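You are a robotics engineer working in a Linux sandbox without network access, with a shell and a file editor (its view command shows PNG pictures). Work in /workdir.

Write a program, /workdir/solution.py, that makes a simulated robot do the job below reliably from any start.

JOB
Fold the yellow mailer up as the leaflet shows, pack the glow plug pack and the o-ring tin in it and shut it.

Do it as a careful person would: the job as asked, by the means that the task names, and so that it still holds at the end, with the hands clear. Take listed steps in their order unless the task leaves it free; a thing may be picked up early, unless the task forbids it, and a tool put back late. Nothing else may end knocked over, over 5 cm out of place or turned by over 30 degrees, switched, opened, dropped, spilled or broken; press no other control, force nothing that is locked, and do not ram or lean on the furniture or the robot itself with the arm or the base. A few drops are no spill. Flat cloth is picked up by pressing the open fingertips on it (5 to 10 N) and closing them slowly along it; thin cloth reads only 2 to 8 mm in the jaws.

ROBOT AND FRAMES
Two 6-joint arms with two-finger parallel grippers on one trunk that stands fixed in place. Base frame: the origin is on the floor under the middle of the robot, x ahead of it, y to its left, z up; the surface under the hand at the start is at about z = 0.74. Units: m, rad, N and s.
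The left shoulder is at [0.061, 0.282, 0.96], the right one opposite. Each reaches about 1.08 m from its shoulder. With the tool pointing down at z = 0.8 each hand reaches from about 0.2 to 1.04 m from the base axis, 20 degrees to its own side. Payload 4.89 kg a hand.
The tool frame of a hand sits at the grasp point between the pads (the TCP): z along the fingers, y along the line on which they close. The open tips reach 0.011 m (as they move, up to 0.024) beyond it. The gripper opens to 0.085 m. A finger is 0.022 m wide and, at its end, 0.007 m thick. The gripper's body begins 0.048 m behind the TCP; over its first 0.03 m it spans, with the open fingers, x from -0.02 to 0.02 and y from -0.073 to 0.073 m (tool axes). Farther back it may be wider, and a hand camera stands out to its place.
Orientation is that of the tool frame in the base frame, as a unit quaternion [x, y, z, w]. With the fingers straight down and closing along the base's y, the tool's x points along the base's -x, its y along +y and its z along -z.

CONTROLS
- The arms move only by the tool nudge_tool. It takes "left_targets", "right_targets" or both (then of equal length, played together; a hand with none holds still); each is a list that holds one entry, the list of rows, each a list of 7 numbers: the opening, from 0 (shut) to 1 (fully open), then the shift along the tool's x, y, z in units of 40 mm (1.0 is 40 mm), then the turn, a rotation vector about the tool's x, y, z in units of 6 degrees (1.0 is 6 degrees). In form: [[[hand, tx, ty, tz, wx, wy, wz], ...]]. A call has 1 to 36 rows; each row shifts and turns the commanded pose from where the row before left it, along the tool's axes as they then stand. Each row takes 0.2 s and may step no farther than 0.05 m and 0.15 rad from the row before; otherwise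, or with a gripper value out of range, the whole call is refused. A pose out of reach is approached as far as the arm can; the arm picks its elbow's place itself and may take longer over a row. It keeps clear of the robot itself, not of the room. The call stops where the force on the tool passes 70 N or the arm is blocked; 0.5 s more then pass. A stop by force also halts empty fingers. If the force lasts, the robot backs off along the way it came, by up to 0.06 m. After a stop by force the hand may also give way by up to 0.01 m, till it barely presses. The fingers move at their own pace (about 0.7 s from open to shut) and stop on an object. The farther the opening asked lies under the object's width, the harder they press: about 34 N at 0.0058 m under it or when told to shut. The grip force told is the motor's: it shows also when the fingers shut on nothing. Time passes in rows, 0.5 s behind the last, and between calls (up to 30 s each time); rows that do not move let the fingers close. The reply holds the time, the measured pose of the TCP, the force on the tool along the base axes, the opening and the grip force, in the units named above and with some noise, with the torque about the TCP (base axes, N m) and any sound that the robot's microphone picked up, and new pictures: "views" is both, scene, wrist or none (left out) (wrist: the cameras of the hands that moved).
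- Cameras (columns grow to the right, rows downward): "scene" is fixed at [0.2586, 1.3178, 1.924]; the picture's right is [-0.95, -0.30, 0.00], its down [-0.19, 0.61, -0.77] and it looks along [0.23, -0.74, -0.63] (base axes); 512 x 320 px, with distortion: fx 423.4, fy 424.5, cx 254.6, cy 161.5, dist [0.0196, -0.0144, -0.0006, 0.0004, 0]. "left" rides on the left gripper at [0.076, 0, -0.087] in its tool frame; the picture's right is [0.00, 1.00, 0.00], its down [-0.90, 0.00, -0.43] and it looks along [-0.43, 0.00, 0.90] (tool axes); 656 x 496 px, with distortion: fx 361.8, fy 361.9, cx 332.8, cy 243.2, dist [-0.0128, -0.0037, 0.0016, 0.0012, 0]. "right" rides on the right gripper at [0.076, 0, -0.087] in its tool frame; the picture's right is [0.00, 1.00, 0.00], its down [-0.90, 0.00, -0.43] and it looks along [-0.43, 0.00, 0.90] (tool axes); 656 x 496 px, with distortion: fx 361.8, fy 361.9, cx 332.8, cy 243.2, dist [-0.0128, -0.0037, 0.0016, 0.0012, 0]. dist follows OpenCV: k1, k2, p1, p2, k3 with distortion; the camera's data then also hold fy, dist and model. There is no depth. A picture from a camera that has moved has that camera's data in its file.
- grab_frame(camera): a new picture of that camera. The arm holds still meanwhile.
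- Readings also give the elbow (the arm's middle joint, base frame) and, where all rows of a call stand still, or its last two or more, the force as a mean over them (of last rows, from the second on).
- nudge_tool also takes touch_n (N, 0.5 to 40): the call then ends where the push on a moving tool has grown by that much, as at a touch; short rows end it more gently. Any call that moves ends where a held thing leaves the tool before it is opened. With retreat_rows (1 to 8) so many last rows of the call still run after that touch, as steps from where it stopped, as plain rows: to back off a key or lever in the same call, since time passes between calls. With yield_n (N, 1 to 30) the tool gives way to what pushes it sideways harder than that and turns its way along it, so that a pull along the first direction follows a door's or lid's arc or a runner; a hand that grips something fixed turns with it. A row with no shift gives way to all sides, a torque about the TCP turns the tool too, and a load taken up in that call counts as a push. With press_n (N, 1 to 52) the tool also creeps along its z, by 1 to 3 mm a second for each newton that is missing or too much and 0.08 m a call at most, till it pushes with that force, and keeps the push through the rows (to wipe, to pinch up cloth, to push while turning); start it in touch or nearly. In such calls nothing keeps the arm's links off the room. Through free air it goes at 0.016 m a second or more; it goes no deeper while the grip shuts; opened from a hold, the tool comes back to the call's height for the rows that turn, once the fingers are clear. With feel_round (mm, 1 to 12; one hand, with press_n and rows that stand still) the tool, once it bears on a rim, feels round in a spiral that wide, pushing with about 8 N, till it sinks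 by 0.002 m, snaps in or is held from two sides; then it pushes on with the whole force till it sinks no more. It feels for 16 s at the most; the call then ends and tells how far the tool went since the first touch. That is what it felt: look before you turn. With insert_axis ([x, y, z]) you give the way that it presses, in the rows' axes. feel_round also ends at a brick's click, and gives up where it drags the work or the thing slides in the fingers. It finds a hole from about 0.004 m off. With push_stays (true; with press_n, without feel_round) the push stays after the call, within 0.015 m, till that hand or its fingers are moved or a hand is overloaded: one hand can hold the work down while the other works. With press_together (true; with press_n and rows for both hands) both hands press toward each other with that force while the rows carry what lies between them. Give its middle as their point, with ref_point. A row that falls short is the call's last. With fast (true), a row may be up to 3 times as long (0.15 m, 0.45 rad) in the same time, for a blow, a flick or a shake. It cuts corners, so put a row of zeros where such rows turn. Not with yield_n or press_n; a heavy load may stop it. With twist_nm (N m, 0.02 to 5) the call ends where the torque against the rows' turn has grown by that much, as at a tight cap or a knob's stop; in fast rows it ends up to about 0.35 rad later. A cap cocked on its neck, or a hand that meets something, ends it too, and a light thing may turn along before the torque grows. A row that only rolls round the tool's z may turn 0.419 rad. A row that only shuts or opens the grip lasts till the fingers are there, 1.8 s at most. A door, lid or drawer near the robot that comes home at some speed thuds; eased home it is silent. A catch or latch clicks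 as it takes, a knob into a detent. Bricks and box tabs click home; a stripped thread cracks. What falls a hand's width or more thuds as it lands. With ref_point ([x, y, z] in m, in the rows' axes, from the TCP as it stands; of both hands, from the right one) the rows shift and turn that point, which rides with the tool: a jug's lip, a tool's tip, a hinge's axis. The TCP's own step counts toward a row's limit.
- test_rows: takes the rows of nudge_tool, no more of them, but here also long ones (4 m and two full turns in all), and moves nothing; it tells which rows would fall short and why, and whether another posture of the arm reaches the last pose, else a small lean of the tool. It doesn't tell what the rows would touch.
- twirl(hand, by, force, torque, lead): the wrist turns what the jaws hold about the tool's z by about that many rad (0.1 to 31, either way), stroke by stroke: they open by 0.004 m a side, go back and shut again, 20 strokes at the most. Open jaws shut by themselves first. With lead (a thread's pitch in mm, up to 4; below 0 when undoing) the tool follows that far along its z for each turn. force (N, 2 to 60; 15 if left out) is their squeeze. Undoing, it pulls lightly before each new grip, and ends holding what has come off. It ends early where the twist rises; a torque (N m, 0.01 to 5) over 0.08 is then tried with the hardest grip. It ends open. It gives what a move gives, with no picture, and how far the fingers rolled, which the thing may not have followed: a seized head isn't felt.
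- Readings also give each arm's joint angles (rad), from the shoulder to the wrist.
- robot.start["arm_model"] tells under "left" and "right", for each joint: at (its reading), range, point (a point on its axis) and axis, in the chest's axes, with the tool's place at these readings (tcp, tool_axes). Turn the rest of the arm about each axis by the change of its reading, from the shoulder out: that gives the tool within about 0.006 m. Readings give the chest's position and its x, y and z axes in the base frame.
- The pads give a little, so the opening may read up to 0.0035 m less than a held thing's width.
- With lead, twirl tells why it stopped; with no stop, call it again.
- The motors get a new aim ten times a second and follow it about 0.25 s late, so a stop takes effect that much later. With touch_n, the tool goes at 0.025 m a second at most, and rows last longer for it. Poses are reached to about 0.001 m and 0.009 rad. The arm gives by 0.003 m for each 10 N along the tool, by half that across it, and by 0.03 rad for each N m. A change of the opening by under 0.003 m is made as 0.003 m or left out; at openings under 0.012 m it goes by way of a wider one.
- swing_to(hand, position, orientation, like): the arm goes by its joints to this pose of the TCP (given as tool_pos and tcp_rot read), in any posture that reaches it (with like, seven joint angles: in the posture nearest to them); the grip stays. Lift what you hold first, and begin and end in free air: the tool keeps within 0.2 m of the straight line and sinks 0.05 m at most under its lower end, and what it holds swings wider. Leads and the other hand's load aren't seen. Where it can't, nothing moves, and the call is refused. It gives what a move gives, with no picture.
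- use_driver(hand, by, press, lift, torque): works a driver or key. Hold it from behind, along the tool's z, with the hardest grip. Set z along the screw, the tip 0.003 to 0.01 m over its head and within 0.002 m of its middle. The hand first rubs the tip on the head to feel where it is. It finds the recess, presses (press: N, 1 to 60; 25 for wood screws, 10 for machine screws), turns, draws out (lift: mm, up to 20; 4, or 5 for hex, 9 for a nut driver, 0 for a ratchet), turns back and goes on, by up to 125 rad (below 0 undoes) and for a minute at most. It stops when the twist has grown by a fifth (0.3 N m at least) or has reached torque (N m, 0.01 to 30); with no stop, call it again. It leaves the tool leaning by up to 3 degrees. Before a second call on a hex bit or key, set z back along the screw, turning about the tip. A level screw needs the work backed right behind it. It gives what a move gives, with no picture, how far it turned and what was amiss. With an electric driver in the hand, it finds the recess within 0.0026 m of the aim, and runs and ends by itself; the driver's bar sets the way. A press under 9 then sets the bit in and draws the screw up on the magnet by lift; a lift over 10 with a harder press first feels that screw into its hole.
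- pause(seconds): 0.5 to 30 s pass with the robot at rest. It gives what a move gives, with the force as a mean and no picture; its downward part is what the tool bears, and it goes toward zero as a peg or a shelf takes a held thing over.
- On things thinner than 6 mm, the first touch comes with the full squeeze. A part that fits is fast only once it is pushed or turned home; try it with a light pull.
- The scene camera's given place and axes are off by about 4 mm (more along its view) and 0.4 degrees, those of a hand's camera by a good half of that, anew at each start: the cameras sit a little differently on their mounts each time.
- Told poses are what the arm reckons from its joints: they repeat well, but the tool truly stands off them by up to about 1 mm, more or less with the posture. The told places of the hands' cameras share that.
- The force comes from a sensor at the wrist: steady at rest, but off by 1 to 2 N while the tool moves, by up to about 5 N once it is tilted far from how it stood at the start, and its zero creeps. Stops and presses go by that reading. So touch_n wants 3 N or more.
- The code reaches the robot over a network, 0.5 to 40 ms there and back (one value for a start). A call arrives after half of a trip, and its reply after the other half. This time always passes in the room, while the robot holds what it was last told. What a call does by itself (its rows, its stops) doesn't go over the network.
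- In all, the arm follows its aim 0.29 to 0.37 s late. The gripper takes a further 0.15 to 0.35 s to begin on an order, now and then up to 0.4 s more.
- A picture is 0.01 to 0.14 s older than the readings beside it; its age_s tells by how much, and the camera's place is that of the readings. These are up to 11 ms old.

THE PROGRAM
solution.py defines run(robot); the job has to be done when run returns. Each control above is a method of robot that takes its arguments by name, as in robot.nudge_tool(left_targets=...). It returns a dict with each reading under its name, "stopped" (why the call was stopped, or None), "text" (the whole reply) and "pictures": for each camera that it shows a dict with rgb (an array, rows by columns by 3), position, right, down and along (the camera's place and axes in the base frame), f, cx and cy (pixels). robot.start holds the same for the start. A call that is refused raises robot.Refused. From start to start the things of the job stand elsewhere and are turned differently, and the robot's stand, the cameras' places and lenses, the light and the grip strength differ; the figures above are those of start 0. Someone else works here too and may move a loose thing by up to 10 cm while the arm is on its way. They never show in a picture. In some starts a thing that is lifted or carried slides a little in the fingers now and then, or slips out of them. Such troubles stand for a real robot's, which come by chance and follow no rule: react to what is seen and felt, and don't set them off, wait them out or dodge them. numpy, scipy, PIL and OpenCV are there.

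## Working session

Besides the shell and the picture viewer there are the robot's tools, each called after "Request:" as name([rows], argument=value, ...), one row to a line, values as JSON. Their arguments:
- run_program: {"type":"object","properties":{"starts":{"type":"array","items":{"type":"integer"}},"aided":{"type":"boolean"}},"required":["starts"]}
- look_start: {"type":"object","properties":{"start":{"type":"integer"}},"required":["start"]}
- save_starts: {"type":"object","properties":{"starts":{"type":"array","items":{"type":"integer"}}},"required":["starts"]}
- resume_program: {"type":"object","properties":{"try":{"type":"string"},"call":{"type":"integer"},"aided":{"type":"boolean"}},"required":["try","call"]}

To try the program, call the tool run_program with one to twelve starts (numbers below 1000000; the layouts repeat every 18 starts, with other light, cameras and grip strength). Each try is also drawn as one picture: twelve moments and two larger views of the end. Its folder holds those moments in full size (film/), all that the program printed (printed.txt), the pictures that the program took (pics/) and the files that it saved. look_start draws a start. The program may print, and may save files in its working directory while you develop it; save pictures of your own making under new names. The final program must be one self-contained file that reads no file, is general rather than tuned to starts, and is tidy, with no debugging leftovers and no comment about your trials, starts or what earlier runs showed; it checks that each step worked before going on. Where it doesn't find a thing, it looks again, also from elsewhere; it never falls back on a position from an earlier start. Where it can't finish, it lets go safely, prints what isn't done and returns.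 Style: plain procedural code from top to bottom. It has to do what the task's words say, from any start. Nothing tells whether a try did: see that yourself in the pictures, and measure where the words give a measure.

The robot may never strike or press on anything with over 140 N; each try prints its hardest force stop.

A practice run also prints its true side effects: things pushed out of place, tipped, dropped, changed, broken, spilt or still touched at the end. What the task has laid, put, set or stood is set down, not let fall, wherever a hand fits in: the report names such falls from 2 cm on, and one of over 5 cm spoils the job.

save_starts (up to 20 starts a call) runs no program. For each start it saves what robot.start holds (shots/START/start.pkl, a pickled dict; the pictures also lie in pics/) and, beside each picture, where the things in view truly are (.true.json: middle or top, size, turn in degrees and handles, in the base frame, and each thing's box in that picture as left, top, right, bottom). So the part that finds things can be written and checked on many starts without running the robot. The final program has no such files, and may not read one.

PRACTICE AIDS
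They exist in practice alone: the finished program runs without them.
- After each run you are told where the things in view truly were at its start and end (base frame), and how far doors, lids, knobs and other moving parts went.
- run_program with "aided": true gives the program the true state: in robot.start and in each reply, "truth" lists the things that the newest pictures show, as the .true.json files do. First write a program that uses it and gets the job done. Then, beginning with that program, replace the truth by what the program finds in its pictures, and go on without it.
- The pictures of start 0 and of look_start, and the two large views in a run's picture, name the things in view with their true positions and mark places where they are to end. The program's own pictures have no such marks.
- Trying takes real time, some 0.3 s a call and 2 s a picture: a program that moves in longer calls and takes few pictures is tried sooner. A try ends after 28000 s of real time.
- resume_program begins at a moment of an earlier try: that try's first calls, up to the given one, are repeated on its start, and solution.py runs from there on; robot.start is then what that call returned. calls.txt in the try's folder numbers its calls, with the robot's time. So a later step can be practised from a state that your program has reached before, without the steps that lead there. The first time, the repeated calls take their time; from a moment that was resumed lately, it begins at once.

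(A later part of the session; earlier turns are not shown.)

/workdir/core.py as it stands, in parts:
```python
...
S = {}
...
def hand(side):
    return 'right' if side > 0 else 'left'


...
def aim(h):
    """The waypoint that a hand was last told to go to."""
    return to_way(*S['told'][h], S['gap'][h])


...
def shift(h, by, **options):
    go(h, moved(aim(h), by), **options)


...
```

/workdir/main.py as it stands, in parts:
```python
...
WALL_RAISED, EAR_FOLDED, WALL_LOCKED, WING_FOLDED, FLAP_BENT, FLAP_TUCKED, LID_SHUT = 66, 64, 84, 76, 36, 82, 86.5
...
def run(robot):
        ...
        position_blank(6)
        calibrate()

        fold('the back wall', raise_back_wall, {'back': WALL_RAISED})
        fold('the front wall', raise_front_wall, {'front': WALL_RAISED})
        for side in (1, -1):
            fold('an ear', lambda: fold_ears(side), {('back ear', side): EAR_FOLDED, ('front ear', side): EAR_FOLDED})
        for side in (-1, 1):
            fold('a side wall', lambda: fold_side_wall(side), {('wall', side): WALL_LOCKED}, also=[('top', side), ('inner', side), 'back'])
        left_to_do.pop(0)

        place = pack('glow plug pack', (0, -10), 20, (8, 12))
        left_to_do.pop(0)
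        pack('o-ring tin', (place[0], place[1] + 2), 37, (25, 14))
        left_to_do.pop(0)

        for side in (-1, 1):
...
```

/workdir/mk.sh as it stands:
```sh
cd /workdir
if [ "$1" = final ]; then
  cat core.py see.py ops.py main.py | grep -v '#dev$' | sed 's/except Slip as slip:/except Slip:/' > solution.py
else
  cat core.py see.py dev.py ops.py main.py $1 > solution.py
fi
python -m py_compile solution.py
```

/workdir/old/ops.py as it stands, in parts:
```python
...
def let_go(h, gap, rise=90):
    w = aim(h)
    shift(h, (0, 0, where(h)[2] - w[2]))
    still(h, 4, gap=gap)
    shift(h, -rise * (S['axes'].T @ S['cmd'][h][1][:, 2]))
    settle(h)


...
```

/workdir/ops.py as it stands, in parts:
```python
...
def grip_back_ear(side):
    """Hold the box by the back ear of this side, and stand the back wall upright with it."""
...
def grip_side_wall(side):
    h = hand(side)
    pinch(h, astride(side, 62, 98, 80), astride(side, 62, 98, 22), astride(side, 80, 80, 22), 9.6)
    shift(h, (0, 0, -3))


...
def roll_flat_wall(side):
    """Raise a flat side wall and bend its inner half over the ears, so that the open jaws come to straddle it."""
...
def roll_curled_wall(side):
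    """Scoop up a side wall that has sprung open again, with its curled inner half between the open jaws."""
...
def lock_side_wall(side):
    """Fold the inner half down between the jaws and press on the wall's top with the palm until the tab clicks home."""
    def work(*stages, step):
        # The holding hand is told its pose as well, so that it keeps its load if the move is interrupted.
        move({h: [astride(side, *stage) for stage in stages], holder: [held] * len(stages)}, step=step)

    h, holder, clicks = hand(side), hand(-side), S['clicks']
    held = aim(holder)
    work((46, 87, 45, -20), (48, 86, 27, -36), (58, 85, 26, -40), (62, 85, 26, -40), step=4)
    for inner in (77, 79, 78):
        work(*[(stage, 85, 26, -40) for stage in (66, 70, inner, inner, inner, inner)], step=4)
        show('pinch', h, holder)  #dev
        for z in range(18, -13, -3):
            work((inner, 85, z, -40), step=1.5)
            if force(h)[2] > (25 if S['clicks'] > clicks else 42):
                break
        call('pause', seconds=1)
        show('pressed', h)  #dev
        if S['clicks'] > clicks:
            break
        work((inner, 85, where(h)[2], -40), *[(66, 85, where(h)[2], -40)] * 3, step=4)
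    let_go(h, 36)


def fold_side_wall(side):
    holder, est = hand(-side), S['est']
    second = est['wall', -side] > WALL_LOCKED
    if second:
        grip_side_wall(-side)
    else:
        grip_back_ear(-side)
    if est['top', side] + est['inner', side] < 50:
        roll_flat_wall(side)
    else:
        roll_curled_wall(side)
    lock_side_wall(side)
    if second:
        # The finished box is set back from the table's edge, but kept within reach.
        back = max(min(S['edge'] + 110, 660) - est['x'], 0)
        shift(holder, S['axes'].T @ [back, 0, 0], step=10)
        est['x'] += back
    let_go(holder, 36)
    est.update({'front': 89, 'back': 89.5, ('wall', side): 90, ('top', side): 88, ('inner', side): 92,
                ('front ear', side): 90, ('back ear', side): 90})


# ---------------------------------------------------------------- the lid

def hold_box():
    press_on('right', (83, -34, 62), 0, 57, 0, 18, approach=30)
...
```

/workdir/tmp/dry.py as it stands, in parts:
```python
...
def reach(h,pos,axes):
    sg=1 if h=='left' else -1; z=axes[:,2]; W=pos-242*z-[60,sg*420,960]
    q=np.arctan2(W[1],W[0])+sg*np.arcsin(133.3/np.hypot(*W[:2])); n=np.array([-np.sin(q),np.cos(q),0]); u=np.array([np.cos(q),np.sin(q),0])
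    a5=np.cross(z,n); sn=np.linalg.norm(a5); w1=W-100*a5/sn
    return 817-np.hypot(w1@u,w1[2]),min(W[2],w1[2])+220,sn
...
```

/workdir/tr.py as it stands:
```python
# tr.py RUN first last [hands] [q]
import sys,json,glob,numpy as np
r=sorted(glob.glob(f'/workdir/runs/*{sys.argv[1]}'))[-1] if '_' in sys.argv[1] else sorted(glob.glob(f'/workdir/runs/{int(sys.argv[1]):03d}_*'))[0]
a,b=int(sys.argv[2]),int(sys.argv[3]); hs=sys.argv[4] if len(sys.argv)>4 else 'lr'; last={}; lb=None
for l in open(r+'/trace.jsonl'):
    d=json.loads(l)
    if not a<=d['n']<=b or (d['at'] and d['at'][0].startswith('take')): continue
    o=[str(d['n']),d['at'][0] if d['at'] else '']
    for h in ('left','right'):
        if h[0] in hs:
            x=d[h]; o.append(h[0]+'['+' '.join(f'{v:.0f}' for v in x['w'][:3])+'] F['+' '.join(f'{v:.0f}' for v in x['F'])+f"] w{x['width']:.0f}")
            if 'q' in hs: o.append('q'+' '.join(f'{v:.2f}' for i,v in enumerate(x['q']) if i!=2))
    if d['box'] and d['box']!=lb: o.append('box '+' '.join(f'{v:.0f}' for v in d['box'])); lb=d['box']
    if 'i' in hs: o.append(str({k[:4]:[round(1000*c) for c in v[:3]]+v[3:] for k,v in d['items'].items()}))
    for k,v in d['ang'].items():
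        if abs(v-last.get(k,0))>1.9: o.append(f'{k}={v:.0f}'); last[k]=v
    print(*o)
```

```bash
cd /workdir && cat $(ls -d runs/* | tail -1)/log.txt; python tr.py 40 1 80 | cut -c1-200
```

```text
[12] look 0.77 519 2 -92 lwa=48/45 [ 2.2  0.3 -1.1 -1.7]
[15] look 0.76 519 1 -92 lwa=46/45 lt=21/39 li=92/63 back=86/77 [ 2.  -0.9 -1.  -1.7]
[27] pinch l:[-81  23  26] F[-1.5  2.5 -1.3] w9.2 r:[80 29 18] F[-0.1 -5.4 12.1] w2.9 back=81 lt=62 li=118 rfe=86
[36] pressed l:[-80  22  15] F[-5.3 -5.2 42. ] w9.2 front=81 back=81 lt=72 li=108 rfe=86
[38] pinch l:[-81  24  25] F[ 0.3  1.9 -4.4] w9.2 r:[80 30 18] F[-0.3 -2.7 11. ] w3.2 back=83 lt=62 li=118 rfe=86
[46] heard click
[47] pressed l:[-81  24  14] F[-3.1 -2.5 38.7] w9.5 back=83 lt=85 li=96 rfe=85
[56] look 0.85 521 3 -93 lwa=92/90 [ 0.7  0.7 -0.2 -1.7]
2 shift:210 l[-78 5 76] F[-1 0 0] w0 r[82 28 18] F[-1 -2 1] w3 box 517 2 -91 0 back=90 lfe=86 lwa=41 lt=42 li=71 rfe=86 rbe=88
3 stand:216 l[-78 5 76] F[-1 -0 -1] w30 r[82 28 18] F[-1 -2 1] w3 lwa=45 lt=39 li=63
4 shift:210 l[-78 -15 164] F[-1 1 -1] w30 r[82 28 18] F[-1 -2 1] w3 front=81
5 shift:210 l[-78 -15 259] F[-1 0 -1] w30 r[82 28 18] F[-1 -2 1] w3
6 shift:210 l[-78 -15 259] F[-0 0 -1] w30 r[82 28 18] F[-1 -2 0] w3
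7 stand:216 l[-78 -15 259] F[-0 1 -1] w30 r[82 28 19] F[-1 -2 0] w30 back=77 rbe=81
8 shift:210 l[-78 -14 260] F[-1 1 -0] w30 r[82 -1 103] F[-2 -2 0] w30
9 shift:210 l[-78 -14 260] F[-1 0 -1] w30 r[82 -1 260] F[-1 -2 0] w30
10 both:206 l[-190 -69 250] F[-1 -1 -0] w0 r[190 -70 250] F[-2 -0 4] w0
13 both:206 l[-191 -69 250] F[-1 -3 0] w0 r[190 -70 250] F[-2 -1 4] w0 lbe=79
16 pinch:236 l[-192 -68 250] F[-2 -2 0] w0 r[82 10 91] F[-1 -2 0] w34
17 pinch:237 l[-192 -68 250] F[-2 -2 1] w0 r[82 29 19] F[-1 -3 1] w34
18 pinch:238 l[-192 -68 250] F[-2 -2 0] w0 r[80 29 21] F[-1 -1 3] w3 box 519 2 -92 0 rbe=90
19 stand:216 l[-192 -68 250] F[-1 -2 0] w0 r[80 29 20] F[-1 -2 3] w3
20 grip_back_ear:1099 l[-192 -68 250] F[-2 -2 0] w0 r[80 29 19] F[-1 -3 2] w3 box 520 2 -93 0 back=79
21 shift:210 l[-192 -69 250] F[-1 -2 0] w0 r[80 29 19] F[1 -5 12] w3
22 roll_curled_wall:1147 l[-133 15 76] F[-0 -3 1] w85 r[80 29 19] F[1 -5 12] w3
23 roll_curled_wall:1148 l[-58 15 82] F[-3 -3 -0] w85 r[80 29 19] F[0 -4 12] w3 box 520 3 -93 0 lfe=90 lbe=90 lwa=90
24 roll_curled_wall:1149 l[-64 13 65] F[-1 -1 0] w50 r[80 29 19] F[1 -4 11] w3 box 519 1 -92 0
25 work:1156 l[-73 21 29] F[-4 3 2] w23 r[80 29 19] F[2 -3 12] w3 box 520 1 -92 0 lt=60 li=103
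26 work:1156 l[-81 23 25] F[-2 2 -1] w9 r[80 29 19] F[-1 -3 2] w3 box 520 2 -92 0 lt=62 li=118
27 work:1156 l[-81 23 26] F[-1 2 -1] w9 r[80 29 18] F[-0 -5 12] w3
28 work:1156 l[-81 23 25] F[-2 5 15] w9 r[80 29 18] F[-0 -5 11] w3
29 work:1156 l[-81 23 25] F[-4 1 22] w9 r[80 29 18] F[-0 -4 11] w3
30 work:1156 l[-81 23 25] F[-5 0 29] w9 r[80 29 18] F[-1 -4 11] w3
31 work:1156 l[-81 23 24] F[-6 -0 32] w9 r[80 29 18] F[-1 -4 10] w3
32 work:1156 l[-81 22 15] F[-3 -3 23] w9 r[80 30 18] F[-0 -5 11] w3 lt=66 li=114
33 work:1156 l[-81 22 15] F[-5 -5 28] w9 r[80 30 18] F[-1 -4 10] w3
34 work:1156 l[-81 22 15] F[-6 -6 35] w9 r[80 30 18] F[-1 -4 10] w3
35 work:1156 l[-81 22 15] F[-6 -6 43] w9 r[80 29 18] F[-1 -4 9] w3 lt=70 li=110
36 lock_side_wall:1168 l[-80 22 15] F[-5 -5 42] w9 r[80 29 18] F[-1 -4 9] w3 back=81
37 work:1156 l[-76 23 15] F[-7 0 2] w20 r[80 30 18] F[0 -4 10] w3 box 521 2 -92 0
38 work:1156 l[-81 24 25] F[0 2 -4] w9 r[80 30 18] F[-0 -3 11] w3 box 521 2 -92 2 lt=62 li=118
39 work:1156 l[-81 23 22] F[-3 1 9] w9 r[79 30 18] F[-2 -3 11] w3 box 521 2 -92 0
40 work:1156 l[-81 23 21] F[-0 1 14] w9 r[79 30 18] F[-2 -3 10] w3
41 work:1156 l[-82 24 19] F[-2 -1 14] w9 r[79 30 18] F[-2 -2 10] w3 lt=64 li=116
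42 work:1156 l[-82 24 17] F[-4 1 16] w9 r[79 30 18] F[-1 -3 11] w3 lt=67 li=112
43 work:1156 l[-81 24 17] F[-1 -0 22] w9 r[79 30 18] F[-2 -2 10] w3 lt=69
44 work:1156 l[-81 24 16] F[-1 -0 29] w9 r[79 30 18] F[-2 -2 10] w3 lt=72 li=108
45 work:1156 l[-81 24 15] F[-2 -2 34] w10 r[79 30 18] F[-2 -2 9] w3 lt=76 li=104
46 work:1156 l[-81 24 14] F[-3 -2 41] w10 r[79 30 18] F[-2 -2 9] w3 lt=80 li=100
47 lock_side_wall:1168 l[-81 24 14] F[-3 -3 39] w10 r[79 30 17] F[-2 -2 9] w3 lt=85 li=96
48 shift:210 l[-82 24 13] F[-0 1 -0] w10 r[79 30 17] F[-2 -4 9] w3 box 521 3 -92 0
49 stand:216 l[-82 23 15] F[-2 3 1] w36 r[79 29 17] F[-2 -4 9] w3 box 521 2 -92 0 back=83
50 shift:210 l[-82 -34 84] F[-2 2 -2] w36 r[79 30 17] F[-1 -3 8] w3 box 521 2 -92 4 front=88 back=88
51 shift:210 l[-81 -34 84] F[-2 2 -2] w36 r[80 28 17] F[-2 -3 1] w3 box 521 2 -93 5
52 stand:216 l[-81 -34 84] F[-3 2 -2] w36 r[80 28 18] F[-1 -3 0] w36 box 520 2 -93 0 rbe=81
53 shift:210 l[-81 -34 84] F[-3 2 -2] w36 r[80 -0 103] F[-2 -2 1] w36
54 both:206 l[-190 -71 252] F[-1 -2 -1] w0 r[190 -70 251] F[-2 -1 4] w0
```

```bash
cd /workdir && python - <<'E'
s=open('ops.py').read()
s=s.replace('''    h, holder, clicks = hand(side), hand(-side), S['clicks']
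    held = aim(holder)''','''    h, holder, clicks = hand(side), hand(-side), S['clicks']
    held = aim(holder)''')
old=s[s.index("def fold_side_wall"):s.index("# ---------------------------------------------------------------- the lid")]
new='''def fold_side_wall(side):
    holder, est, clicks = hand(-side), S['est'], S['clicks']
    second = est['wall', -side] > WALL_LOCKED
    if second:
        grip_side_wall(-side)
    else:
        grip_back_ear(-side)
    if est['top', side] + est['inner', side] < 50:
        roll_flat_wall(side)
    else:
        roll_curled_wall(side)
    est.update({('wall', side): 45, ('top', side): 40, ('inner', side): 65})
    lock_side_wall(side)
    if S['clicks'] > clicks:
        est.update({'front': 89, 'back': 89.5, ('wall', side): 90, ('top', side): 88, ('inner', side): 92,
                    ('front ear', side): 90, ('back ear', side): 90})
        if second:
            # The finished box is set back from the table's edge, but kept within reach.
            back = max(min(S['edge'] + 110, 660) - est['x'], 0)
            shift(holder, S['axes'].T @ [back, 0, 0], step=10)
            est['x'] += back
    let_go(holder, 36)


'''
s=s.replace(old,new)
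open('ops.py','w').write(s)
s=open('main.py').read()
s=s.replace("also=[('top', side), ('inner', side), 'back'])","also=[('top', side), ('inner', side)])")
open('main.py','w').write(s)
E
sh mk.sh
```

```text
(no output)
```

Request:
run_program(starts=[21,23,28,25,29,30], aided=true)

```text
start 21: the program ran to its end; ended at 423 s after 230 calls; force stops 0; side effects: none; picture: runs/041_start21/film.png
truly, at the start (base frame, m): yellow mailer middle [0.633, -0.12, 0.741], turned -104.0 degrees; glow plug pack middle [0.718, 0.223, 0.748], turned 102.0 degrees; yellow mailer inside top [0.637, -0.121, 0.743], turned -104.0 degrees; o-ring tin middle [0.532, -0.498, 0.748], turned -88.0 degrees; yellow mailer left inner wall middle [0.677, 0.053, 0.741], turned to -0.0 degrees (shut 90.0, open 0.0); yellow mailer left wall top middle [0.669, 0.022, 0.741], turned to -0.0 degrees (shut 90.0, open 0.0); yellow mailer left outer wall middle [0.661, -0.01, 0.741], turned to -0.0 degrees (shut 90.0, open 0.0); yellow mailer left front ear middle [0.581, -0.001, 0.741], turned to -0.0 degrees (shut 90.0, open 0.0); yellow mailer left back ear middle [0.736, -0.04, 0.741], turned to 0.0 degrees (shut 90.0, open 0.0); yellow mailer front wall middle [0.555, -0.1, 0.741], turned to 0.0 degrees (shut 90.0, open 0.0); yellow mailer left lid wing middle [0.812, -0.069, 0.741], turned to 0.0 degrees (shut 90.0, open 0.0); yellow mailer back wall middle [0.712, -0.14, 0.741], turned to -0.0 degrees (shut 90.0, open 0.0); yellow mailer right inner wall middle [0.589, -0.292, 0.741], turned to -0.0 degrees (shut 90.0, open 0.0); yellow mailer right wall top middle [0.597, -0.261, 0.741], turned to -0.0 degrees (shut 90.0, open 0.0); yellow mailer right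 front ear middle [0.531, -0.199, 0.741], turned to -0.0 degrees (shut 90.0, open 0.0); yellow mailer right outer wall middle [0.605, -0.229, 0.741], turned to -0.0 degrees (shut 90.0, open 0.0)
truly, at the end (base frame, m): yellow mailer middle [0.524, -0.007, 0.741], turned -93.0 degrees; glow plug pack middle [0.716, 0.381, 0.748], turned 103.0 degrees; yellow mailer inside top [0.528, -0.008, 0.743], turned -93.0 degrees; o-ring tin middle [0.532, -0.498, 0.748], turned -88.0 degrees; yellow mailer left lid wing middle [0.578, 0.084, 0.851], turned to 0.0 degrees (shut 90.0, open 0.0); yellow mailer right lid wing middle [0.57, -0.103, 0.851], turned to 0.0 degrees (shut 90.0, open 0.0); yellow mailer tuck flap middle [0.572, -0.01, 0.926], turned to 1.1 degrees (shut 90.0, open 0.0); yellow mailer left wall top middle [0.528, 0.073, 0.8], turned to 92.6 degrees (shut 90.0, open 0.0); yellow mailer right front ear middle [0.491, -0.088, 0.77], turned to 84.4 degrees (shut 90.0, open 0.0); yellow mailer left front ear middle [0.498, 0.074, 0.77], turned to 89.4 degrees (shut 90.0, open 0.0); yellow mailer left outer wall middle [0.528, 0.076, 0.771], turned to 89.5 degrees (shut 90.0, open 0.0); yellow mailer right inner wall middle [0.516, -0.185, 0.742], turned to -0.0 degrees (shut 90.0, open 0.0); yellow mailer left inner wall middle [0.528, 0.069, 0.772], turned to 86.7 degrees (shut 90.0, open 0.0); yellow mailer right wall top middle [0.518, -0.153, 0.742], turned to 0.0 degrees (shut 90.0, open 0.0); yellow mailer lid middle [0.574, -0.01, 0.85], turned to 0.9 degrees (shut 90.0, open 0.0); yellow mailer right back ear middle [0.55, -0.093, 0.769], turned to 79.0 degrees (shut 90.0, open 0.0)
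truly, parts that move: yellow mailer left inner wall turns from 90 (shut) to 0 (open) degrees: -0 at the start, -0 to 107.3 on the way, 86.7 at the end; yellow mailer left wall top turns from 90 (shut) to 0 (open) degrees: -0 at the start, -0 to 93.8 on the way, 92.6 at the end; yellow mailer left outer wall turns from 90 (shut) to 0 (open) degrees: -0 at the start, -0 to 90.4 on the way, 89.5 at the end; yellow mailer left front ear turns from 90 (shut) to 0 (open) degrees: -0 at the start, -9.7 to 145.2 on the way, 89.4 at the end; yellow mailer left back ear turns from 90 (shut) to 0 (open) degrees: 0 at the start, -2.3 to 139.7 on the way, 89.4 at the end; yellow mailer front wall turns from 90 (shut) to 0 (open) degrees: 0 at the start, -2.7 to 139.5 on the way, 88.5 at the end; yellow mailer left lid wing turns from 90 (shut) to 0 (open) degrees: 0 at the start, 0 to 0 on the way, 0 at the end; yellow mailer back wall turns from 90 (shut) to 0 (open) degrees: -0 at the start, -0.1 to 135.6 on the way, 90.5 at the end
Stopped: a side wall did not stay folded. Not done: folding the mailer up, packing the glow plug pack, packing the o-ring tin, shutting the mailer.

start 23: the program ran to its end; ended at 434 s after 239 calls; force stops 0; side effects: none; picture: runs/041_start23/film.png
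truly, at the start (base frame, m): yellow mailer middle [0.752, -0.023, 0.741], turned -56.0 degrees; glow plug pack middle [0.845, 0.436, 0.748], turned 34.0 degrees; yellow mailer inside top [0.756, -0.021, 0.743], turned -56.0 degrees; o-ring tin middle [0.734, -0.261, 0.748], turned 47.0 degrees; yellow mailer right front ear middle [0.745, -0.153, 0.741], turned to -0.0 degrees (shut 90.0, open 0.0); yellow mailer front wall middle [0.686, -0.069, 0.741], turned to 0.0 degrees (shut 90.0, open 0.0); yellow mailer left front ear middle [0.629, 0.016, 0.741], turned to -0.0 degrees (shut 90.0, open 0.0); yellow mailer right outer wall middle [0.816, -0.116, 0.741], turned to -0.0 degrees (shut 90.0, open 0.0); yellow mailer right wall top middle [0.835, -0.143, 0.741], turned to -0.0 degrees (shut 90.0, open 0.0); yellow mailer right inner wall middle [0.853, -0.17, 0.741], turned to -0.0 degrees (shut 90.0, open 0.0); yellow mailer left outer wall middle [0.688, 0.07, 0.741], turned to -0.0 degrees (shut 90.0, open 0.0); yellow mailer left wall top middle [0.67, 0.097, 0.741], turned to -0.0 degrees (shut 90.0, open 0.0)
truly, at the end (base frame, m): yellow mailer middle [0.62, -0.008, 0.741], turned -92.0 degrees; glow plug pack middle [0.845, 0.436, 0.748], turned 34.0 degrees; yellow mailer inside top [0.624, -0.008, 0.743], turned -92.0 degrees; o-ring tin middle [0.73, -0.347, 0.748], turned 46.0 degrees; yellow mailer left lid wing middle [0.673, 0.083, 0.851], turned to 0.0 degrees (shut 90.0, open 0.0); yellow mailer right lid wing middle [0.666, -0.104, 0.851], turned to 0.0 degrees (shut 90.0, open 0.0); yellow mailer tuck flap middle [0.667, -0.01, 0.926], turned to 1.1 degrees (shut 90.0, open 0.0); yellow mailer left wall top middle [0.624, 0.072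, 0.8], turned to 92.8 degrees (shut 90.0, open 0.0); yellow mailer right front ear middle [0.587, -0.089, 0.77], turned to 85.1 degrees (shut 90.0, open 0.0); yellow mailer left front ear middle [0.594, 0.073, 0.77], turned to 89.4 degrees (shut 90.0, open 0.0); yellow mailer left outer wall middle [0.624, 0.075, 0.771], turned to 89.5 degrees (shut 90.0, open 0.0); yellow mailer right inner wall middle [0.614, -0.186, 0.742], turned to -0.0 degrees (shut 90.0, open 0.0); yellow mailer left inner wall middle [0.623, 0.068, 0.771], turned to 86.5 degrees (shut 90.0, open 0.0); yellow mailer right wall top middle [0.615, -0.154, 0.742], turned to 0.0 degrees (shut 90.0, open 0.0); yellow mailer lid middle [0.67, -0.01, 0.85], turned to 1.4 degrees (shut 90.0, open 0.0); yellow mailer right back ear middle [0.646, -0.093, 0.769], turned to 80.8 degrees (shut 90.0, open 0.0)
truly, parts that move: yellow mailer right front ear turns from 90 (shut) to 0 (open) degrees: -0 at the start, -5.3 to 146.2 on the way, 85.1 at the end; yellow mailer front wall turns from 90 (shut) to 0 (open) degrees: 0 at the start, -2.4 to 137.3 on the way, 88.4 at the end; yellow mailer left front ear turns from 90 (shut) to 0 (open) degrees: -0 at the start, -5.3 to 145.7 on the way, 89.4 at the end; yellow mailer right outer wall turns from 90 (shut) to 0 (open) degrees: -0 at the start, -0 to 7.6 on the way, 0.8 at the end; yellow mailer right wall top turns from 90 (shut) to 0 (open) degrees: -0 at the start, -0 to -0 on the way, 0 at the end; yellow mailer right inner wall turns from 90 (shut) to 0 (open) degrees: -0 at the start, -0 to -0 on the way, -0 at the end; yellow mailer left outer wall turns from 90 (shut) to 0 (open) degrees: -0 at the start, -0 to 90.3 on the way, 89.5 at the end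; yellow mailer left wall top turns from 90 (shut) to 0 (open) degrees: -0 at the start, -0 to 94.1 on the way, 92.8 at the end
Stopped: a side wall did not stay folded. Not done: folding the mailer up, packing the glow plug pack, packing the o-ring tin, shutting the mailer.

start 28: the program ran to its end; ended at 440 s after 240 calls; force stops 0; side effects: none; picture: runs/041_start28/film.png
truly, at the start (base frame, m): yellow mailer middle [0.808, -0.043, 0.741], turned -175.0 degrees; glow plug pack middle [0.744, 0.255, 0.748], turned -31.0 degrees; yellow mailer inside top [0.809, -0.047, 0.743], turned -175.0 degrees; o-ring tin middle [0.823, -0.404, 0.748], turned -94.0 degrees; yellow mailer right front ear middle [0.699, 0.027, 0.741], turned to -0.0 degrees (shut 90.0, open 0.0); yellow mailer right lid wing middle [0.73, -0.211, 0.741], turned to 0.0 degrees (shut 90.0, open 0.0); yellow mailer right inner wall middle [0.631, -0.059, 0.741], turned to -0.0 degrees (shut 90.0, open 0.0); yellow mailer right wall top middle [0.663, -0.056, 0.741], turned to -0.0 degrees (shut 90.0, open 0.0); yellow mailer right outer wall middle [0.696, -0.053, 0.741], turned to -0.0 degrees (shut 90.0, open 0.0); yellow mailer right back ear middle [0.714, -0.132, 0.741], turned to 0.0 degrees (shut 90.0, open 0.0); yellow mailer tuck flap middle [0.83, -0.278, 0.741], turned to -0.0 degrees (shut 90.0, open 0.0); yellow mailer front wall middle [0.801, 0.037, 0.741], turned to 0.0 degrees (shut 90.0, open 0.0); yellow mailer lid middle [0.823, -0.203, 0.741], turned to -0.0 degrees (shut 90.0, open 0.0); yellow mailer back wall middle [0.816, -0.124, 0.741], turned to -0.0 degrees (shut 90.0, open 0.0); yellow mailer left lid wing middle [0.916,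 -0.194, 0.741], turned to 0.0 degrees (shut 90.0, open 0.0); yellow mailer left front ear middle [0.903, 0.046, 0.741], turned to -0.0 degrees (shut 90.0, open 0.0)
truly, at the end (base frame, m): yellow mailer middle [0.67, -0.007, 0.741], turned -93.0 degrees; glow plug pack middle [0.744, 0.38, 0.748], turned -31.0 degrees; yellow mailer inside top [0.674, -0.007, 0.743], turned -93.0 degrees; o-ring tin middle [0.823, -0.404, 0.748], turned -94.0 degrees; yellow mailer left lid wing middle [0.724, 0.084, 0.851], turned to 0.0 degrees (shut 90.0, open 0.0); yellow mailer right lid wing middle [0.714, -0.103, 0.851], turned to 0.1 degrees (shut 90.0, open 0.0); yellow mailer tuck flap middle [0.715, -0.009, 0.926], turned to 1.1 degrees (shut 90.0, open 0.0); yellow mailer left wall top middle [0.674, 0.073, 0.8], turned to 93.0 degrees (shut 90.0, open 0.0); yellow mailer right front ear middle [0.636, -0.087, 0.77], turned to 86.1 degrees (shut 90.0, open 0.0); yellow mailer left front ear middle [0.645, 0.075, 0.77], turned to 89.4 degrees (shut 90.0, open 0.0); yellow mailer left outer wall middle [0.675, 0.077, 0.771], turned to 89.5 degrees (shut 90.0, open 0.0); yellow mailer right inner wall middle [0.661, -0.184, 0.742], turned to -0.0 degrees (shut 90.0, open 0.0); yellow mailer left inner wall middle [0.674, 0.069, 0.771], turned to 86.3 degrees (shut 90.0, open 0.0); yellow mailer right wall top middle [0.663, -0.152, 0.742], turned to 0.0 degrees (shut 90.0, open 0.0); yellow mailer lid middle [0.719, -0.009, 0.85], turned to 1.5 degrees (shut 90.0, open 0.0); yellow mailer right back ear middle [0.695, -0.092, 0.769], turned to 80.3 degrees (shut 90.0, open 0.0)
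truly, parts that move: yellow mailer right front ear turns from 90 (shut) to 0 (open) degrees: -0 at the start, -9.2 to 148.2 on the way, 86.1 at the end; yellow mailer right lid wing turns from 90 (shut) to 0 (open) degrees: 0 at the start, 0 to 0.1 on the way, 0.1 at the end; yellow mailer right inner wall turns from 90 (shut) to 0 (open) degrees: -0 at the start, -0 to -0 on the way, -0 at the end; yellow mailer right wall top turns from 90 (shut) to 0 (open) degrees: -0 at the start, -0 to -0 on the way, 0 at the end; yellow mailer right outer wall turns from 90 (shut) to 0 (open) degrees: -0 at the start, -0 to 7.7 on the way, 0.8 at the end; yellow mailer right back ear turns from 90 (shut) to 0 (open) degrees: 0 at the start, -3 to 139.1 on the way, 80.3 at the end; yellow mailer tuck flap turns from 90 (shut) to 0 (open) degrees: -0 at the start, -0 to 2.4 on the way, 1.1 at the end; yellow mailer front wall turns from 90 (shut) to 0 (open) degrees: 0 at the start, -2.5 to 139.3 on the way, 88.5 at the end
Stopped: a side wall did not stay folded. Not done: folding the mailer up, packing the glow plug pack, packing the o-ring tin, shutting the mailer.

start 25: the program ran to its end; ended at 432 s after 229 calls; force stops 0; side effects: none; picture: runs/041_start25/film.png
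truly, at the start (base frame, m): yellow mailer middle [0.611, 0.102, 0.741], turned -101.0 degrees; glow plug pack middle [0.716, 0.431, 0.748], turned -72.0 degrees; yellow mailer inside top [0.615, 0.101, 0.743], turned -101.0 degrees; o-ring tin middle [0.728, -0.199, 0.748], turned 113.0 degrees; yellow mailer left inner wall middle [0.646, 0.276, 0.741], turned to -0.0 degrees (shut 90.0, open 0.0); yellow mailer left front ear middle [0.553, 0.218, 0.741], turned to -0.0 degrees (shut 90.0, open 0.0); yellow mailer left wall top middle [0.64, 0.245, 0.741], turned to -0.0 degrees (shut 90.0, open 0.0); yellow mailer left outer wall middle [0.633, 0.213, 0.741], turned to -0.0 degrees (shut 90.0, open 0.0); yellow mailer right inner wall middle [0.576, -0.073, 0.741], turned to -0.0 degrees (shut 90.0, open 0.0); yellow mailer right wall top middle [0.583, -0.041, 0.741], turned to -0.0 degrees (shut 90.0, open 0.0); yellow mailer left back ear middle [0.709, 0.187, 0.741], turned to 0.0 degrees (shut 90.0, open 0.0); yellow mailer right outer wall middle [0.589, -0.009, 0.741], turned to -0.0 degrees (shut 90.0, open 0.0); yellow mailer front wall middle [0.532, 0.118, 0.741], turned to 0.0 degrees (shut 90.0, open 0.0); yellow mailer right front ear middle [0.513, 0.017, 0.741], turned to -0.0 degrees (shut 90.0, open 0.0); yellow mailer right back ear middle [0.669, -0.014, 0.741], turned to 0.0 degrees (shut 90.0, open 0.0); yellow mailer right lid wing middle [0.75, -0.021, 0.741], turned to 0.0 degrees (shut 90.0, open 0.0)
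truly, at the end (base frame, m): yellow mailer middle [0.536, 0.001, 0.741], turned -102.0 degrees; glow plug pack middle [0.716, 0.431, 0.748], turned -72.0 degrees; yellow mailer inside top [0.54, 0.0, 0.743], turned -102.0 degrees; o-ring tin middle [0.726, -0.347, 0.748], turned 114.0 degrees; yellow mailer left lid wing middle [0.604, 0.082, 0.851], turned to 0.0 degrees (shut 90.0, open 0.0); yellow mailer right lid wing middle [0.564, -0.101, 0.851], turned to 0.0 degrees (shut 90.0, open 0.0); yellow mailer tuck flap middle [0.581, -0.009, 0.926], turned to 1.1 degrees (shut 90.0, open 0.0); yellow mailer left wall top middle [0.553, 0.08, 0.801], turned to 87.6 degrees (shut 90.0, open 0.0); yellow mailer right front ear middle [0.489, -0.072, 0.77], turned to 85.6 degrees (shut 90.0, open 0.0); yellow mailer left front ear middle [0.524, 0.086, 0.77], turned to 89.4 degrees (shut 90.0, open 0.0); yellow mailer left outer wall middle [0.554, 0.083, 0.771], turned to 89.5 degrees (shut 90.0, open 0.0); yellow mailer left inner wall middle [0.553, 0.076, 0.772], turned to 91.7 degrees (shut 90.0, open 0.0); yellow mailer right inner wall middle [0.498, -0.172, 0.742], turned to -0.0 degrees (shut 90.0, open 0.0); yellow mailer right wall top middle [0.505, -0.141, 0.742], turned to 0.1 degrees (shut 90.0, open 0.0); yellow mailer lid middle [0.584, -0.009, 0.85], turned to 1.5 degrees (shut 90.0, open 0.0); yellow mailer right back ear middle [0.546, -0.088, 0.769], turned to 78.5 degrees (shut 90.0, open 0.0)
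truly, parts that move: yellow mailer left inner wall turns from 90 (shut) to 0 (open) degrees: -0 at the start, -0 to 110.2 on the way, 91.7 at the end; yellow mailer left front ear turns from 90 (shut) to 0 (open) degrees: -0 at the start, -6.5 to 145.3 on the way, 89.4 at the end; yellow mailer left wall top turns from 90 (shut) to 0 (open) degrees: -0 at the start, -0 to 88.8 on the way, 87.6 at the end; yellow mailer left outer wall turns from 90 (shut) to 0 (open) degrees: -0 at the start, -0 to 90.4 on the way, 89.5 at the end; yellow mailer right inner wall turns from 90 (shut) to 0 (open) degrees: -0 at the start, -0 to -0 on the way, -0 at the end; yellow mailer right wall top turns from 90 (shut) to 0 (open) degrees: -0 at the start, -0 to 0.1 on the way, 0.1 at the end; yellow mailer left back ear turns from 90 (shut) to 0 (open) degrees: 0 at the start, -1.6 to 136.8 on the way, 89.4 at the end; yellow mailer right outer wall turns from 90 (shut) to 0 (open) degrees: -0 at the start, -0 to 7.8 on the way, 0.8 at the end
Stopped: a side wall did not stay folded. Not done: folding the mailer up, packing the glow plug pack, packing the o-ring tin, shutting the mailer.

start 29: the program ran to its end; ended at 432 s after 245 calls; force stops 0; side effects: none; picture: runs/041_start29/film.png
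truly, at the start (base frame, m): yellow mailer middle [0.614, 0.056, 0.741], turned -108.0 degrees; glow plug pack middle [0.672, 0.321, 0.748], turned 4.0 degrees; yellow mailer inside top [0.618, 0.055, 0.743], turned -108.0 degrees; o-ring tin middle [0.578, -0.255, 0.748], turned 176.0 degrees; yellow mailer right inner wall middle [0.56, -0.113, 0.741], turned to -0.0 degrees (shut 90.0, open 0.0); yellow mailer right wall top middle [0.57, -0.083, 0.741], turned to -0.0 degrees (shut 90.0, open 0.0); yellow mailer right back ear middle [0.659, -0.065, 0.741], turned to 0.0 degrees (shut 90.0, open 0.0); yellow mailer right outer wall middle [0.58, -0.051, 0.741], turned to -0.0 degrees (shut 90.0, open 0.0); yellow mailer right lid wing middle [0.739, -0.081, 0.741], turned to 0.0 degrees (shut 90.0, open 0.0); yellow mailer left inner wall middle [0.668, 0.226, 0.741], turned to -0.0 degrees (shut 90.0, open 0.0); yellow mailer right front ear middle [0.507, -0.017, 0.741], turned to -0.0 degrees (shut 90.0, open 0.0); yellow mailer left wall top middle [0.658, 0.196, 0.741], turned to -0.0 degrees (shut 90.0, open 0.0); yellow mailer back wall middle [0.692, 0.032, 0.741], turned to -0.0 degrees (shut 90.0, open 0.0); yellow mailer left front ear middle [0.569, 0.178, 0.741], turned to -0.0 degrees (shut 90.0, open 0.0); yellow mailer left outer wall middle [0.648, 0.164, 0.741], turned to -0.0 degrees (shut 90.0, open 0.0); yellow mailer lid middle [0.767, 0.008, 0.741], turned to -0.0 degrees (shut 90.0, open 0.0)
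truly, at the end (base frame, m): yellow mailer middle [0.573, -0.006, 0.741], turned -94.0 degrees; glow plug pack middle [0.672, 0.38, 0.748], turned 4.0 degrees; yellow mailer inside top [0.577, -0.007, 0.743], turned -94.0 degrees; o-ring tin middle [0.576, -0.346, 0.748], turned 176.0 degrees; yellow mailer left lid wing middle [0.629, 0.084, 0.851], turned to 0.0 degrees (shut 90.0, open 0.0); yellow mailer right lid wing middle [0.616, -0.103, 0.851], turned to 0.0 degrees (shut 90.0, open 0.0); yellow mailer tuck flap middle [0.62, -0.009, 0.926], turned to 1.1 degrees (shut 90.0, open 0.0); yellow mailer left wall top middle [0.579, 0.074, 0.8], turned to 92.8 degrees (shut 90.0, open 0.0); yellow mailer right front ear middle [0.538, -0.086, 0.77], turned to 84.7 degrees (shut 90.0, open 0.0); yellow mailer left front ear middle [0.549, 0.076, 0.77], turned to 89.4 degrees (shut 90.0, open 0.0); yellow mailer left outer wall middle [0.579, 0.077, 0.771], turned to 89.5 degrees (shut 90.0, open 0.0); yellow mailer right inner wall middle [0.562, -0.184, 0.742], turned to -0.0 degrees (shut 90.0, open 0.0); yellow mailer left inner wall middle [0.578, 0.07, 0.772], turned to 86.5 degrees (shut 90.0, open 0.0); yellow mailer right wall top middle [0.564, -0.152, 0.742], turned to 0.1 degrees (shut 90.0, open 0.0); yellow mailer lid middle [0.623, -0.009, 0.85], turned to 1.5 degrees (shut 90.0, open 0.0); yellow mailer right back ear middle [0.597, -0.092, 0.769], turned to 80.7 degrees (shut 90.0, open 0.0)
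truly, parts that move: yellow mailer right inner wall turns from 90 (shut) to 0 (open) degrees: -0 at the start, -0 to -0 on the way, -0 at the end; yellow mailer right wall top turns from 90 (shut) to 0 (open) degrees: -0 at the start, -0 to 0.1 on the way, 0.1 at the end; yellow mailer right back ear turns from 90 (shut) to 0 (open) degrees: 0 at the start, -2.5 to 140.5 on the way, 80.7 at the end; yellow mailer right outer wall turns from 90 (shut) to 0 (open) degrees: -0 at the start, -0 to 7.9 on the way, 0.7 at the end; yellow mailer right lid wing turns from 90 (shut) to 0 (open) degrees: 0 at the start, 0 to 0 on the way, 0 at the end; yellow mailer left inner wall turns from 90 (shut) to 0 (open) degrees: -0 at the start, -0 to 106.6 on the way, 86.5 at the end; yellow mailer right front ear turns from 90 (shut) to 0 (open) degrees: -0 at the start, -4.9 to 145.2 on the way, 84.7 at the end; yellow mailer left wall top turns from 90 (shut) to 0 (open) degrees: -0 at the start, -0 to 94.2 on the way, 92.8 at the end
Stopped: a side wall did not stay folded. Not done: folding the mailer up, packing the glow plug pack, packing the o-ring tin, shutting the mailer.

start 30: the program ran to its end; ended at 447 s after 241 calls; force stops 0; side effects: none; picture: runs/041_start30/film.png
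truly, at the start (base frame, m): yellow mailer middle [0.615, 0.136, 0.741], turned -170.0 degrees; glow plug pack middle [0.583, 0.387, 0.748], turned -159.0 degrees; yellow mailer inside top [0.616, 0.132, 0.743], turned -170.0 degrees; o-ring tin middle [0.73, -0.175, 0.748], turned -130.0 degrees; yellow mailer tuck flap middle [0.657, -0.096, 0.741], turned to -0.0 degrees (shut 90.0, open 0.0); yellow mailer right lid wing middle [0.552, -0.039, 0.741], turned to 0.0 degrees (shut 90.0, open 0.0); yellow mailer lid middle [0.644, -0.022, 0.741], turned to -0.0 degrees (shut 90.0, open 0.0); yellow mailer right front ear middle [0.5, 0.196, 0.741], turned to -0.0 degrees (shut 90.0, open 0.0); yellow mailer front wall middle [0.6, 0.215, 0.741], turned to 0.0 degrees (shut 90.0, open 0.0); yellow mailer right back ear middle [0.528, 0.039, 0.741], turned to 0.0 degrees (shut 90.0, open 0.0); yellow mailer back wall middle [0.629, 0.056, 0.741], turned to -0.0 degrees (shut 90.0, open 0.0); yellow mailer left lid wing middle [0.736, -0.005, 0.741], turned to 0.0 degrees (shut 90.0, open 0.0); yellow mailer left front ear middle [0.701, 0.233, 0.741], turned to -0.0 degrees (shut 90.0, open 0.0); yellow mailer left back ear middle [0.73, 0.076, 0.741], turned to 0.0 degrees (shut 90.0, open 0.0); yellow mailer right outer wall middle [0.504, 0.116, 0.741], turned to -0.0 degrees (shut 90.0, open 0.0); yellow mailer right wall top middle [0.471, 0.11, 0.741], turned to -0.0 degrees (shut 90.0, open 0.0)
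truly, at the end (base frame, m): yellow mailer middle [0.518, -0.008, 0.741], turned -96.0 degrees; glow plug pack middle [0.583, 0.387, 0.748], turned -159.0 degrees; yellow mailer inside top [0.522, -0.008, 0.743], turned -96.0 degrees; o-ring tin middle [0.728, -0.348, 0.748], turned -131.0 degrees; yellow mailer left lid wing middle [0.577, 0.08, 0.851], turned to 0.1 degrees (shut 90.0, open 0.0); yellow mailer right lid wing middle [0.557, -0.106, 0.851], turned to 0.1 degrees (shut 90.0, open 0.0); yellow mailer tuck flap middle [0.564, -0.013, 0.926], turned to 1.1 degrees (shut 90.0, open 0.0); yellow mailer left wall top middle [0.527, 0.072, 0.8], turned to 93.2 degrees (shut 90.0, open 0.0); yellow mailer right front ear middle [0.48, -0.086, 0.77], turned to 85.3 degrees (shut 90.0, open 0.0); yellow mailer left front ear middle [0.497, 0.075, 0.77], turned to 89.4 degrees (shut 90.0, open 0.0); yellow mailer left outer wall middle [0.527, 0.075, 0.771], turned to 89.5 degrees (shut 90.0, open 0.0); yellow mailer right inner wall middle [0.499, -0.184, 0.742], turned to -0.0 degrees (shut 90.0, open 0.0); yellow mailer left inner wall middle [0.527, 0.068, 0.771], turned to 86.1 degrees (shut 90.0, open 0.0); yellow mailer right wall top middle [0.503, -0.153, 0.742], turned to 0.0 degrees (shut 90.0, open 0.0); yellow mailer lid middle [0.567, -0.013, 0.85], turned to 1.2 degrees (shut 90.0, open 0.0); yellow mailer right back ear middle [0.538, -0.093, 0.769], turned to 82.8 degrees (shut 90.0, open 0.0)
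truly, parts that move: yellow mailer tuck flap turns from 90 (shut) to 0 (open) degrees: -0 at the start, -0 to 2.4 on the way, 1.1 at the end; yellow mailer right lid wing turns from 90 (shut) to 0 (open) degrees: 0 at the start, 0 to 0.1 on the way, 0.1 at the end; yellow mailer lid turns from 90 (shut) to 0 (open) degrees: -0 at the start, -5.7 to 9.8 on the way, 1.2 at the end; yellow mailer right front ear turns from 90 (shut) to 0 (open) degrees: -0 at the start, -8.8 to 146 on the way, 85.3 at the end; yellow mailer front wall turns from 90 (shut) to 0 (open) degrees: 0 at the start, -2.6 to 139.1 on the way, 88.5 at the end; yellow mailer right back ear turns from 90 (shut) to 0 (open) degrees: 0 at the start, -1.9 to 143.2 on the way, 82.8 at the end; yellow mailer back wall turns from 90 (shut) to 0 (open) degrees: -0 at the start, -0.1 to 135.4 on the way, 90.6 at the end; yellow mailer left lid wing turns from 90 (shut) to 0 (open) degrees: 0 at the start, 0 to 0.1 on the way, 0.1 at the end
Stopped: a side wall did not stay folded. Not done: folding the mailer up, packing the glow plug pack, packing the o-ring tin, shutting the mailer.
```

```bash
cd /workdir && tail -n 22 runs/041_start21/log.txt | cut -c1-160; tail -n 12 runs/041_start25/log.txt | cut -c1-160
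```

```text
[119] swung r:[53 21 22] F[ 2.7 -2.6 -1.1] w0.0 back=73 rbe=136
[124] swung r:[ 53 -18  22] F[ 2.1 -2.  -2.1] w0.0 back=73 rfe=145 rbe=79
[131] look 0.92 516 1 -86 rbe=87/79 rfe=80/85 [ 0.4  0.1 -0.4 -1.2]
[139] swung l:[-52  20  21] F[ 2.7  1.7 -2.3] w0.0 back=74 lbe=138 rfe=84 rbe=79
[144] swung l:[-53 -19  21] F[ 3.3  1.2 -1.6] w0.0 back=74 lfe=145 lbe=81 rfe=84 rbe=79
[151] look 0.85 518 0 -86 lbe=82/81 lfe=84/85 [ 0.   0.2 -0.1 -1.2]
[166] pinch l:[-81  23  27] F[ 6.1 -0.8  4.5] w10.4 r:[80 31 19] F[0.8 0.  9.4] w3.0 lt=73 li=107 rfe=84
[167] heard click
[173] pressed l:[-81  22  12] F[ 2.3  0.7 26.9] w10.4 lt=94 rfe=84
[182] look 0.86 522 3 -89 lwa=92/90 [ 0.4 -0.   0.2 -1.2]
[184] slip stopped in row 2 (left hand): the force on the tool changed by as much as was asked; the commanded pose now lies on the row's line, as far along as t
[191] look 0.85 523 1 -90 rwa=2/1 [ 1.   0.6 -0.8 -1.2]
[194] look 0.86 524 0 -90 rwa=2/1 rt=0/0 ri=0/-0 [ 1.6  0.4 -0.8 -1.2]
[196] slip stopped in row 2 (left hand): the force on the tool changed by as much as was asked; the commanded pose now lies on the row's line, as far along as t
[203] look 0.86 524 -2 -91 rwa=2/1 [ 0.7  0.2 -0.6 -1.2]
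[206] look 0.82 523 -2 -91 rwa=3/1 rt=-2/0 ri=0/-0 [ 0.4  0.  -0.6 -1.2]
[208] slip stopped in row 2 (left hand): the force on the tool changed by as much as was asked; the commanded pose now lies on the row's line, as far along as t
[215] look 0.82 525 -5 -92 rwa=3/1 [ 0.8  0.4 -0.2 -1.2]
[218] look 0.81 525 -5 -92 rwa=3/1 rt=-2/0 ri=0/-0 [ 0.7  0.5 -0.2 -1.2]
[220] slip stopped in row 2 (left hand): the force on the tool changed by as much as was asked; the commanded pose now lies on the row's line, as far along as t
[227] look 0.82 526 -7 -93 rwa=3/1 [ 1.6 -0.2 -0.3 -1.2]
[230] look 0.82 526 -7 -93 rwa=3/1 rt=-2/0 ri=0/-0 [ 1.5 -0.2 -0.3 -1.2]
[183] slip stopped in row 2 (left hand): the force on the tool changed by as much as was asked; the commanded pose now lies on the row's line, as far along as t
[190] look 0.79 538 11 -101 rwa=2/1 [ 2.   1.7 -0.9 -1.2]
[193] look 0.77 538 11 -101 rwa=2/1 rt=0/0 ri=0/-0 [ 2.4  1.5 -0.9 -1.2]
[195] slip stopped in row 2 (left hand): the force on the tool changed by as much as was asked; the commanded pose now lies on the row's line, as far along as t
[202] look 0.79 538 7 -102 rwa=2/1 [ 2.   0.2 -0.7 -1.2]
[205] look 0.78 538 8 -102 rwa=2/1 rt=0/0 ri=0/-0 [ 1.8  0.6 -0.6 -1.2]
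[207] slip stopped in row 2 (left hand): the force on the tool changed by as much as was asked; the commanded pose now lies on the row's line, as far along as t
[214] look 0.73 538 5 -103 rwa=3/1 [ 2.   0.6 -0.8 -1.2]
[217] look 0.75 538 5 -103 rwa=3/1 rt=-3/0 ri=2/-0 [ 1.8  0.5 -0.7 -1.2]
[219] slip stopped in row 2 (left hand): the force on the tool changed by as much as was asked; the commanded pose now lies on the row's line, as far along as t
[226] look 0.74 538 1 -104 rwa=3/1 [ 2.   0.2 -1.7 -1.2]
[229] look 0.77 538 1 -103 rwa=3/1 rt=-4/0 ri=2/-0 [ 1.7  0.4 -1.5 -1.2]
```

```bash
cd /workdir && python tr.py 041_start21 172 196 | cut -c1-200; python tr.py 39 28 42 | cut -c1-200
```

```text
172 work:1156 l[-81 22 12] F[2 1 27] w10 r[80 31 19] F[0 1 8] w3 box 523 2 -88 0 back=91 lfe=90 lbe=90 lwa=90 lt=92 li=89 rfe=84 rbe=88
173 lock_side_wall:1168 l[-81 22 12] F[2 1 27] w10 r[80 31 19] F[1 0 9] w3
174 shift:210 l[-81 22 12] F[5 -0 6] w10 r[80 31 19] F[1 -0 9] w3 lt=94 li=87
175 stand:216 l[-81 21 14] F[3 1 4] w36 r[80 31 19] F[0 -0 9] w3
176 shift:210 l[-81 -36 82] F[3 1 2] w36 r[80 31 19] F[1 0 9] w3 front=88
177 shift:210 l[-81 -36 81] F[3 2 2] w36 r[80 30 19] F[-0 -0 0] w3 box 522 2 -89 1
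178 stand:216 l[-81 -36 81] F[4 1 2] w36 r[80 29 20] F[0 -0 -1] w36 box 522 3 -89 0 rbe=79
179 shift:210 l[-81 -36 81] F[3 1 2] w36 r[80 1 106] F[0 -0 -2] w36
180 both:206 l[-191 -69 250] F[4 2 -2] w0 r[190 -70 251] F[0 -2 -2] w0
183 pinch:236 l[-80 24 78] F[1 1 1] w36 r[196 -65 250] F[1 -3 -2] w0 box 522 1 -89 0
184 pinch:237 l[-80 24 45] F[-0 1 3] w36 r[196 -65 250] F[1 -2 -2] w0
185 shift:210 l[-80 24 45] F[0 1 4] w36 r[196 -65 250] F[1 -3 -2] w0 box 522 0 -89 0
186 stand:216 l[-80 24 46] F[0 1 4] w48 r[196 -65 250] F[1 -3 -2] w0
187 shift:210 l[-80 3 133] F[0 1 0] w48 r[196 -65 250] F[1 -2 -2] w0
188 shift:210 l[-81 3 260] F[1 -0 2] w48 r[196 -65 250] F[1 -3 -2] w0
189 both:206 l[-193 -70 251] F[4 3 -2] w0 r[190 -69 250] F[1 -2 -2] w0
192 both:206 l[-191 -70 249] F[2 2 -1] w0 r[189 -69 250] F[1 -2 -2] w0
195 pinch:236 l[-80 24 79] F[0 0 0] w36 r[190 -70 250] F[1 -2 -3] w0 box 523 -1 -90 0
196 pinch:237 l[-80 24 44] F[2 0 3] w36 r[189 -70 250] F[1 -2 -3] w0 box 523 -2 -90 0
28 stand:216 l[-81 21 14] F[-3 3 1] w36 r[81 30 18] F[2 -2 10] w3 box 517 1 -91 0 front=88 back=90 lfe=89 lbe=89 lwa=90 lt=90 li=89 rfe=86 rbe=89
29 shift:210 l[-81 -37 82] F[-2 3 -2] w36 r[80 30 18] F[2 -1 10] w3
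30 shift:210 l[-81 -36 82] F[-2 3 -1] w36 r[80 28 18] F[-1 -2 2] w3 box 516 2 -91 1
31 stand:216 l[-81 -36 82] F[-2 2 -2] w36 r[80 28 19] F[-1 -3 1] w36 box 516 2 -91 0 rbe=81
32 shift:210 l[-81 -36 82] F[-2 2 -2] w36 r[80 0 105] F[-1 -2 0] w36
33 both:206 l[-190 -70 251] F[-1 -2 -0] w0 r[190 -70 251] F[-2 -1 4] w0
36 pinch:236 l[-80 23 79] F[-2 0 0] w36 r[197 -64 250] F[-2 -0 3] w0 box 518 0 -93 0
37 pinch:237 l[-80 23 22] F[-0 1 0] w36 r[197 -64 250] F[-2 -0 3] w0
38 pinch:238 l[-80 23 23] F[-1 1 0] w10 r[197 -64 250] F[-2 -0 3] w0 box 519 2 -92 0
39 stand:216 l[-80 23 22] F[-1 1 0] w10 r[197 -64 250] F[-2 -0 3] w0
40 shift:210 l[-80 23 22] F[-2 -1 7] w10 r[197 -64 250] F[-2 -0 3] w0
41 roll_flat_wall:1131 l[-80 23 22] F[-1 -1 6] w10 r[240 14 10] F[-2 0 4] w0 box 520 2 -92 0
42 rock:1115 l[-82 24 22] F[-2 -0 7] w10 r[240 14 10] F[-2 0 4] w0 box 520 3 -92 8
```

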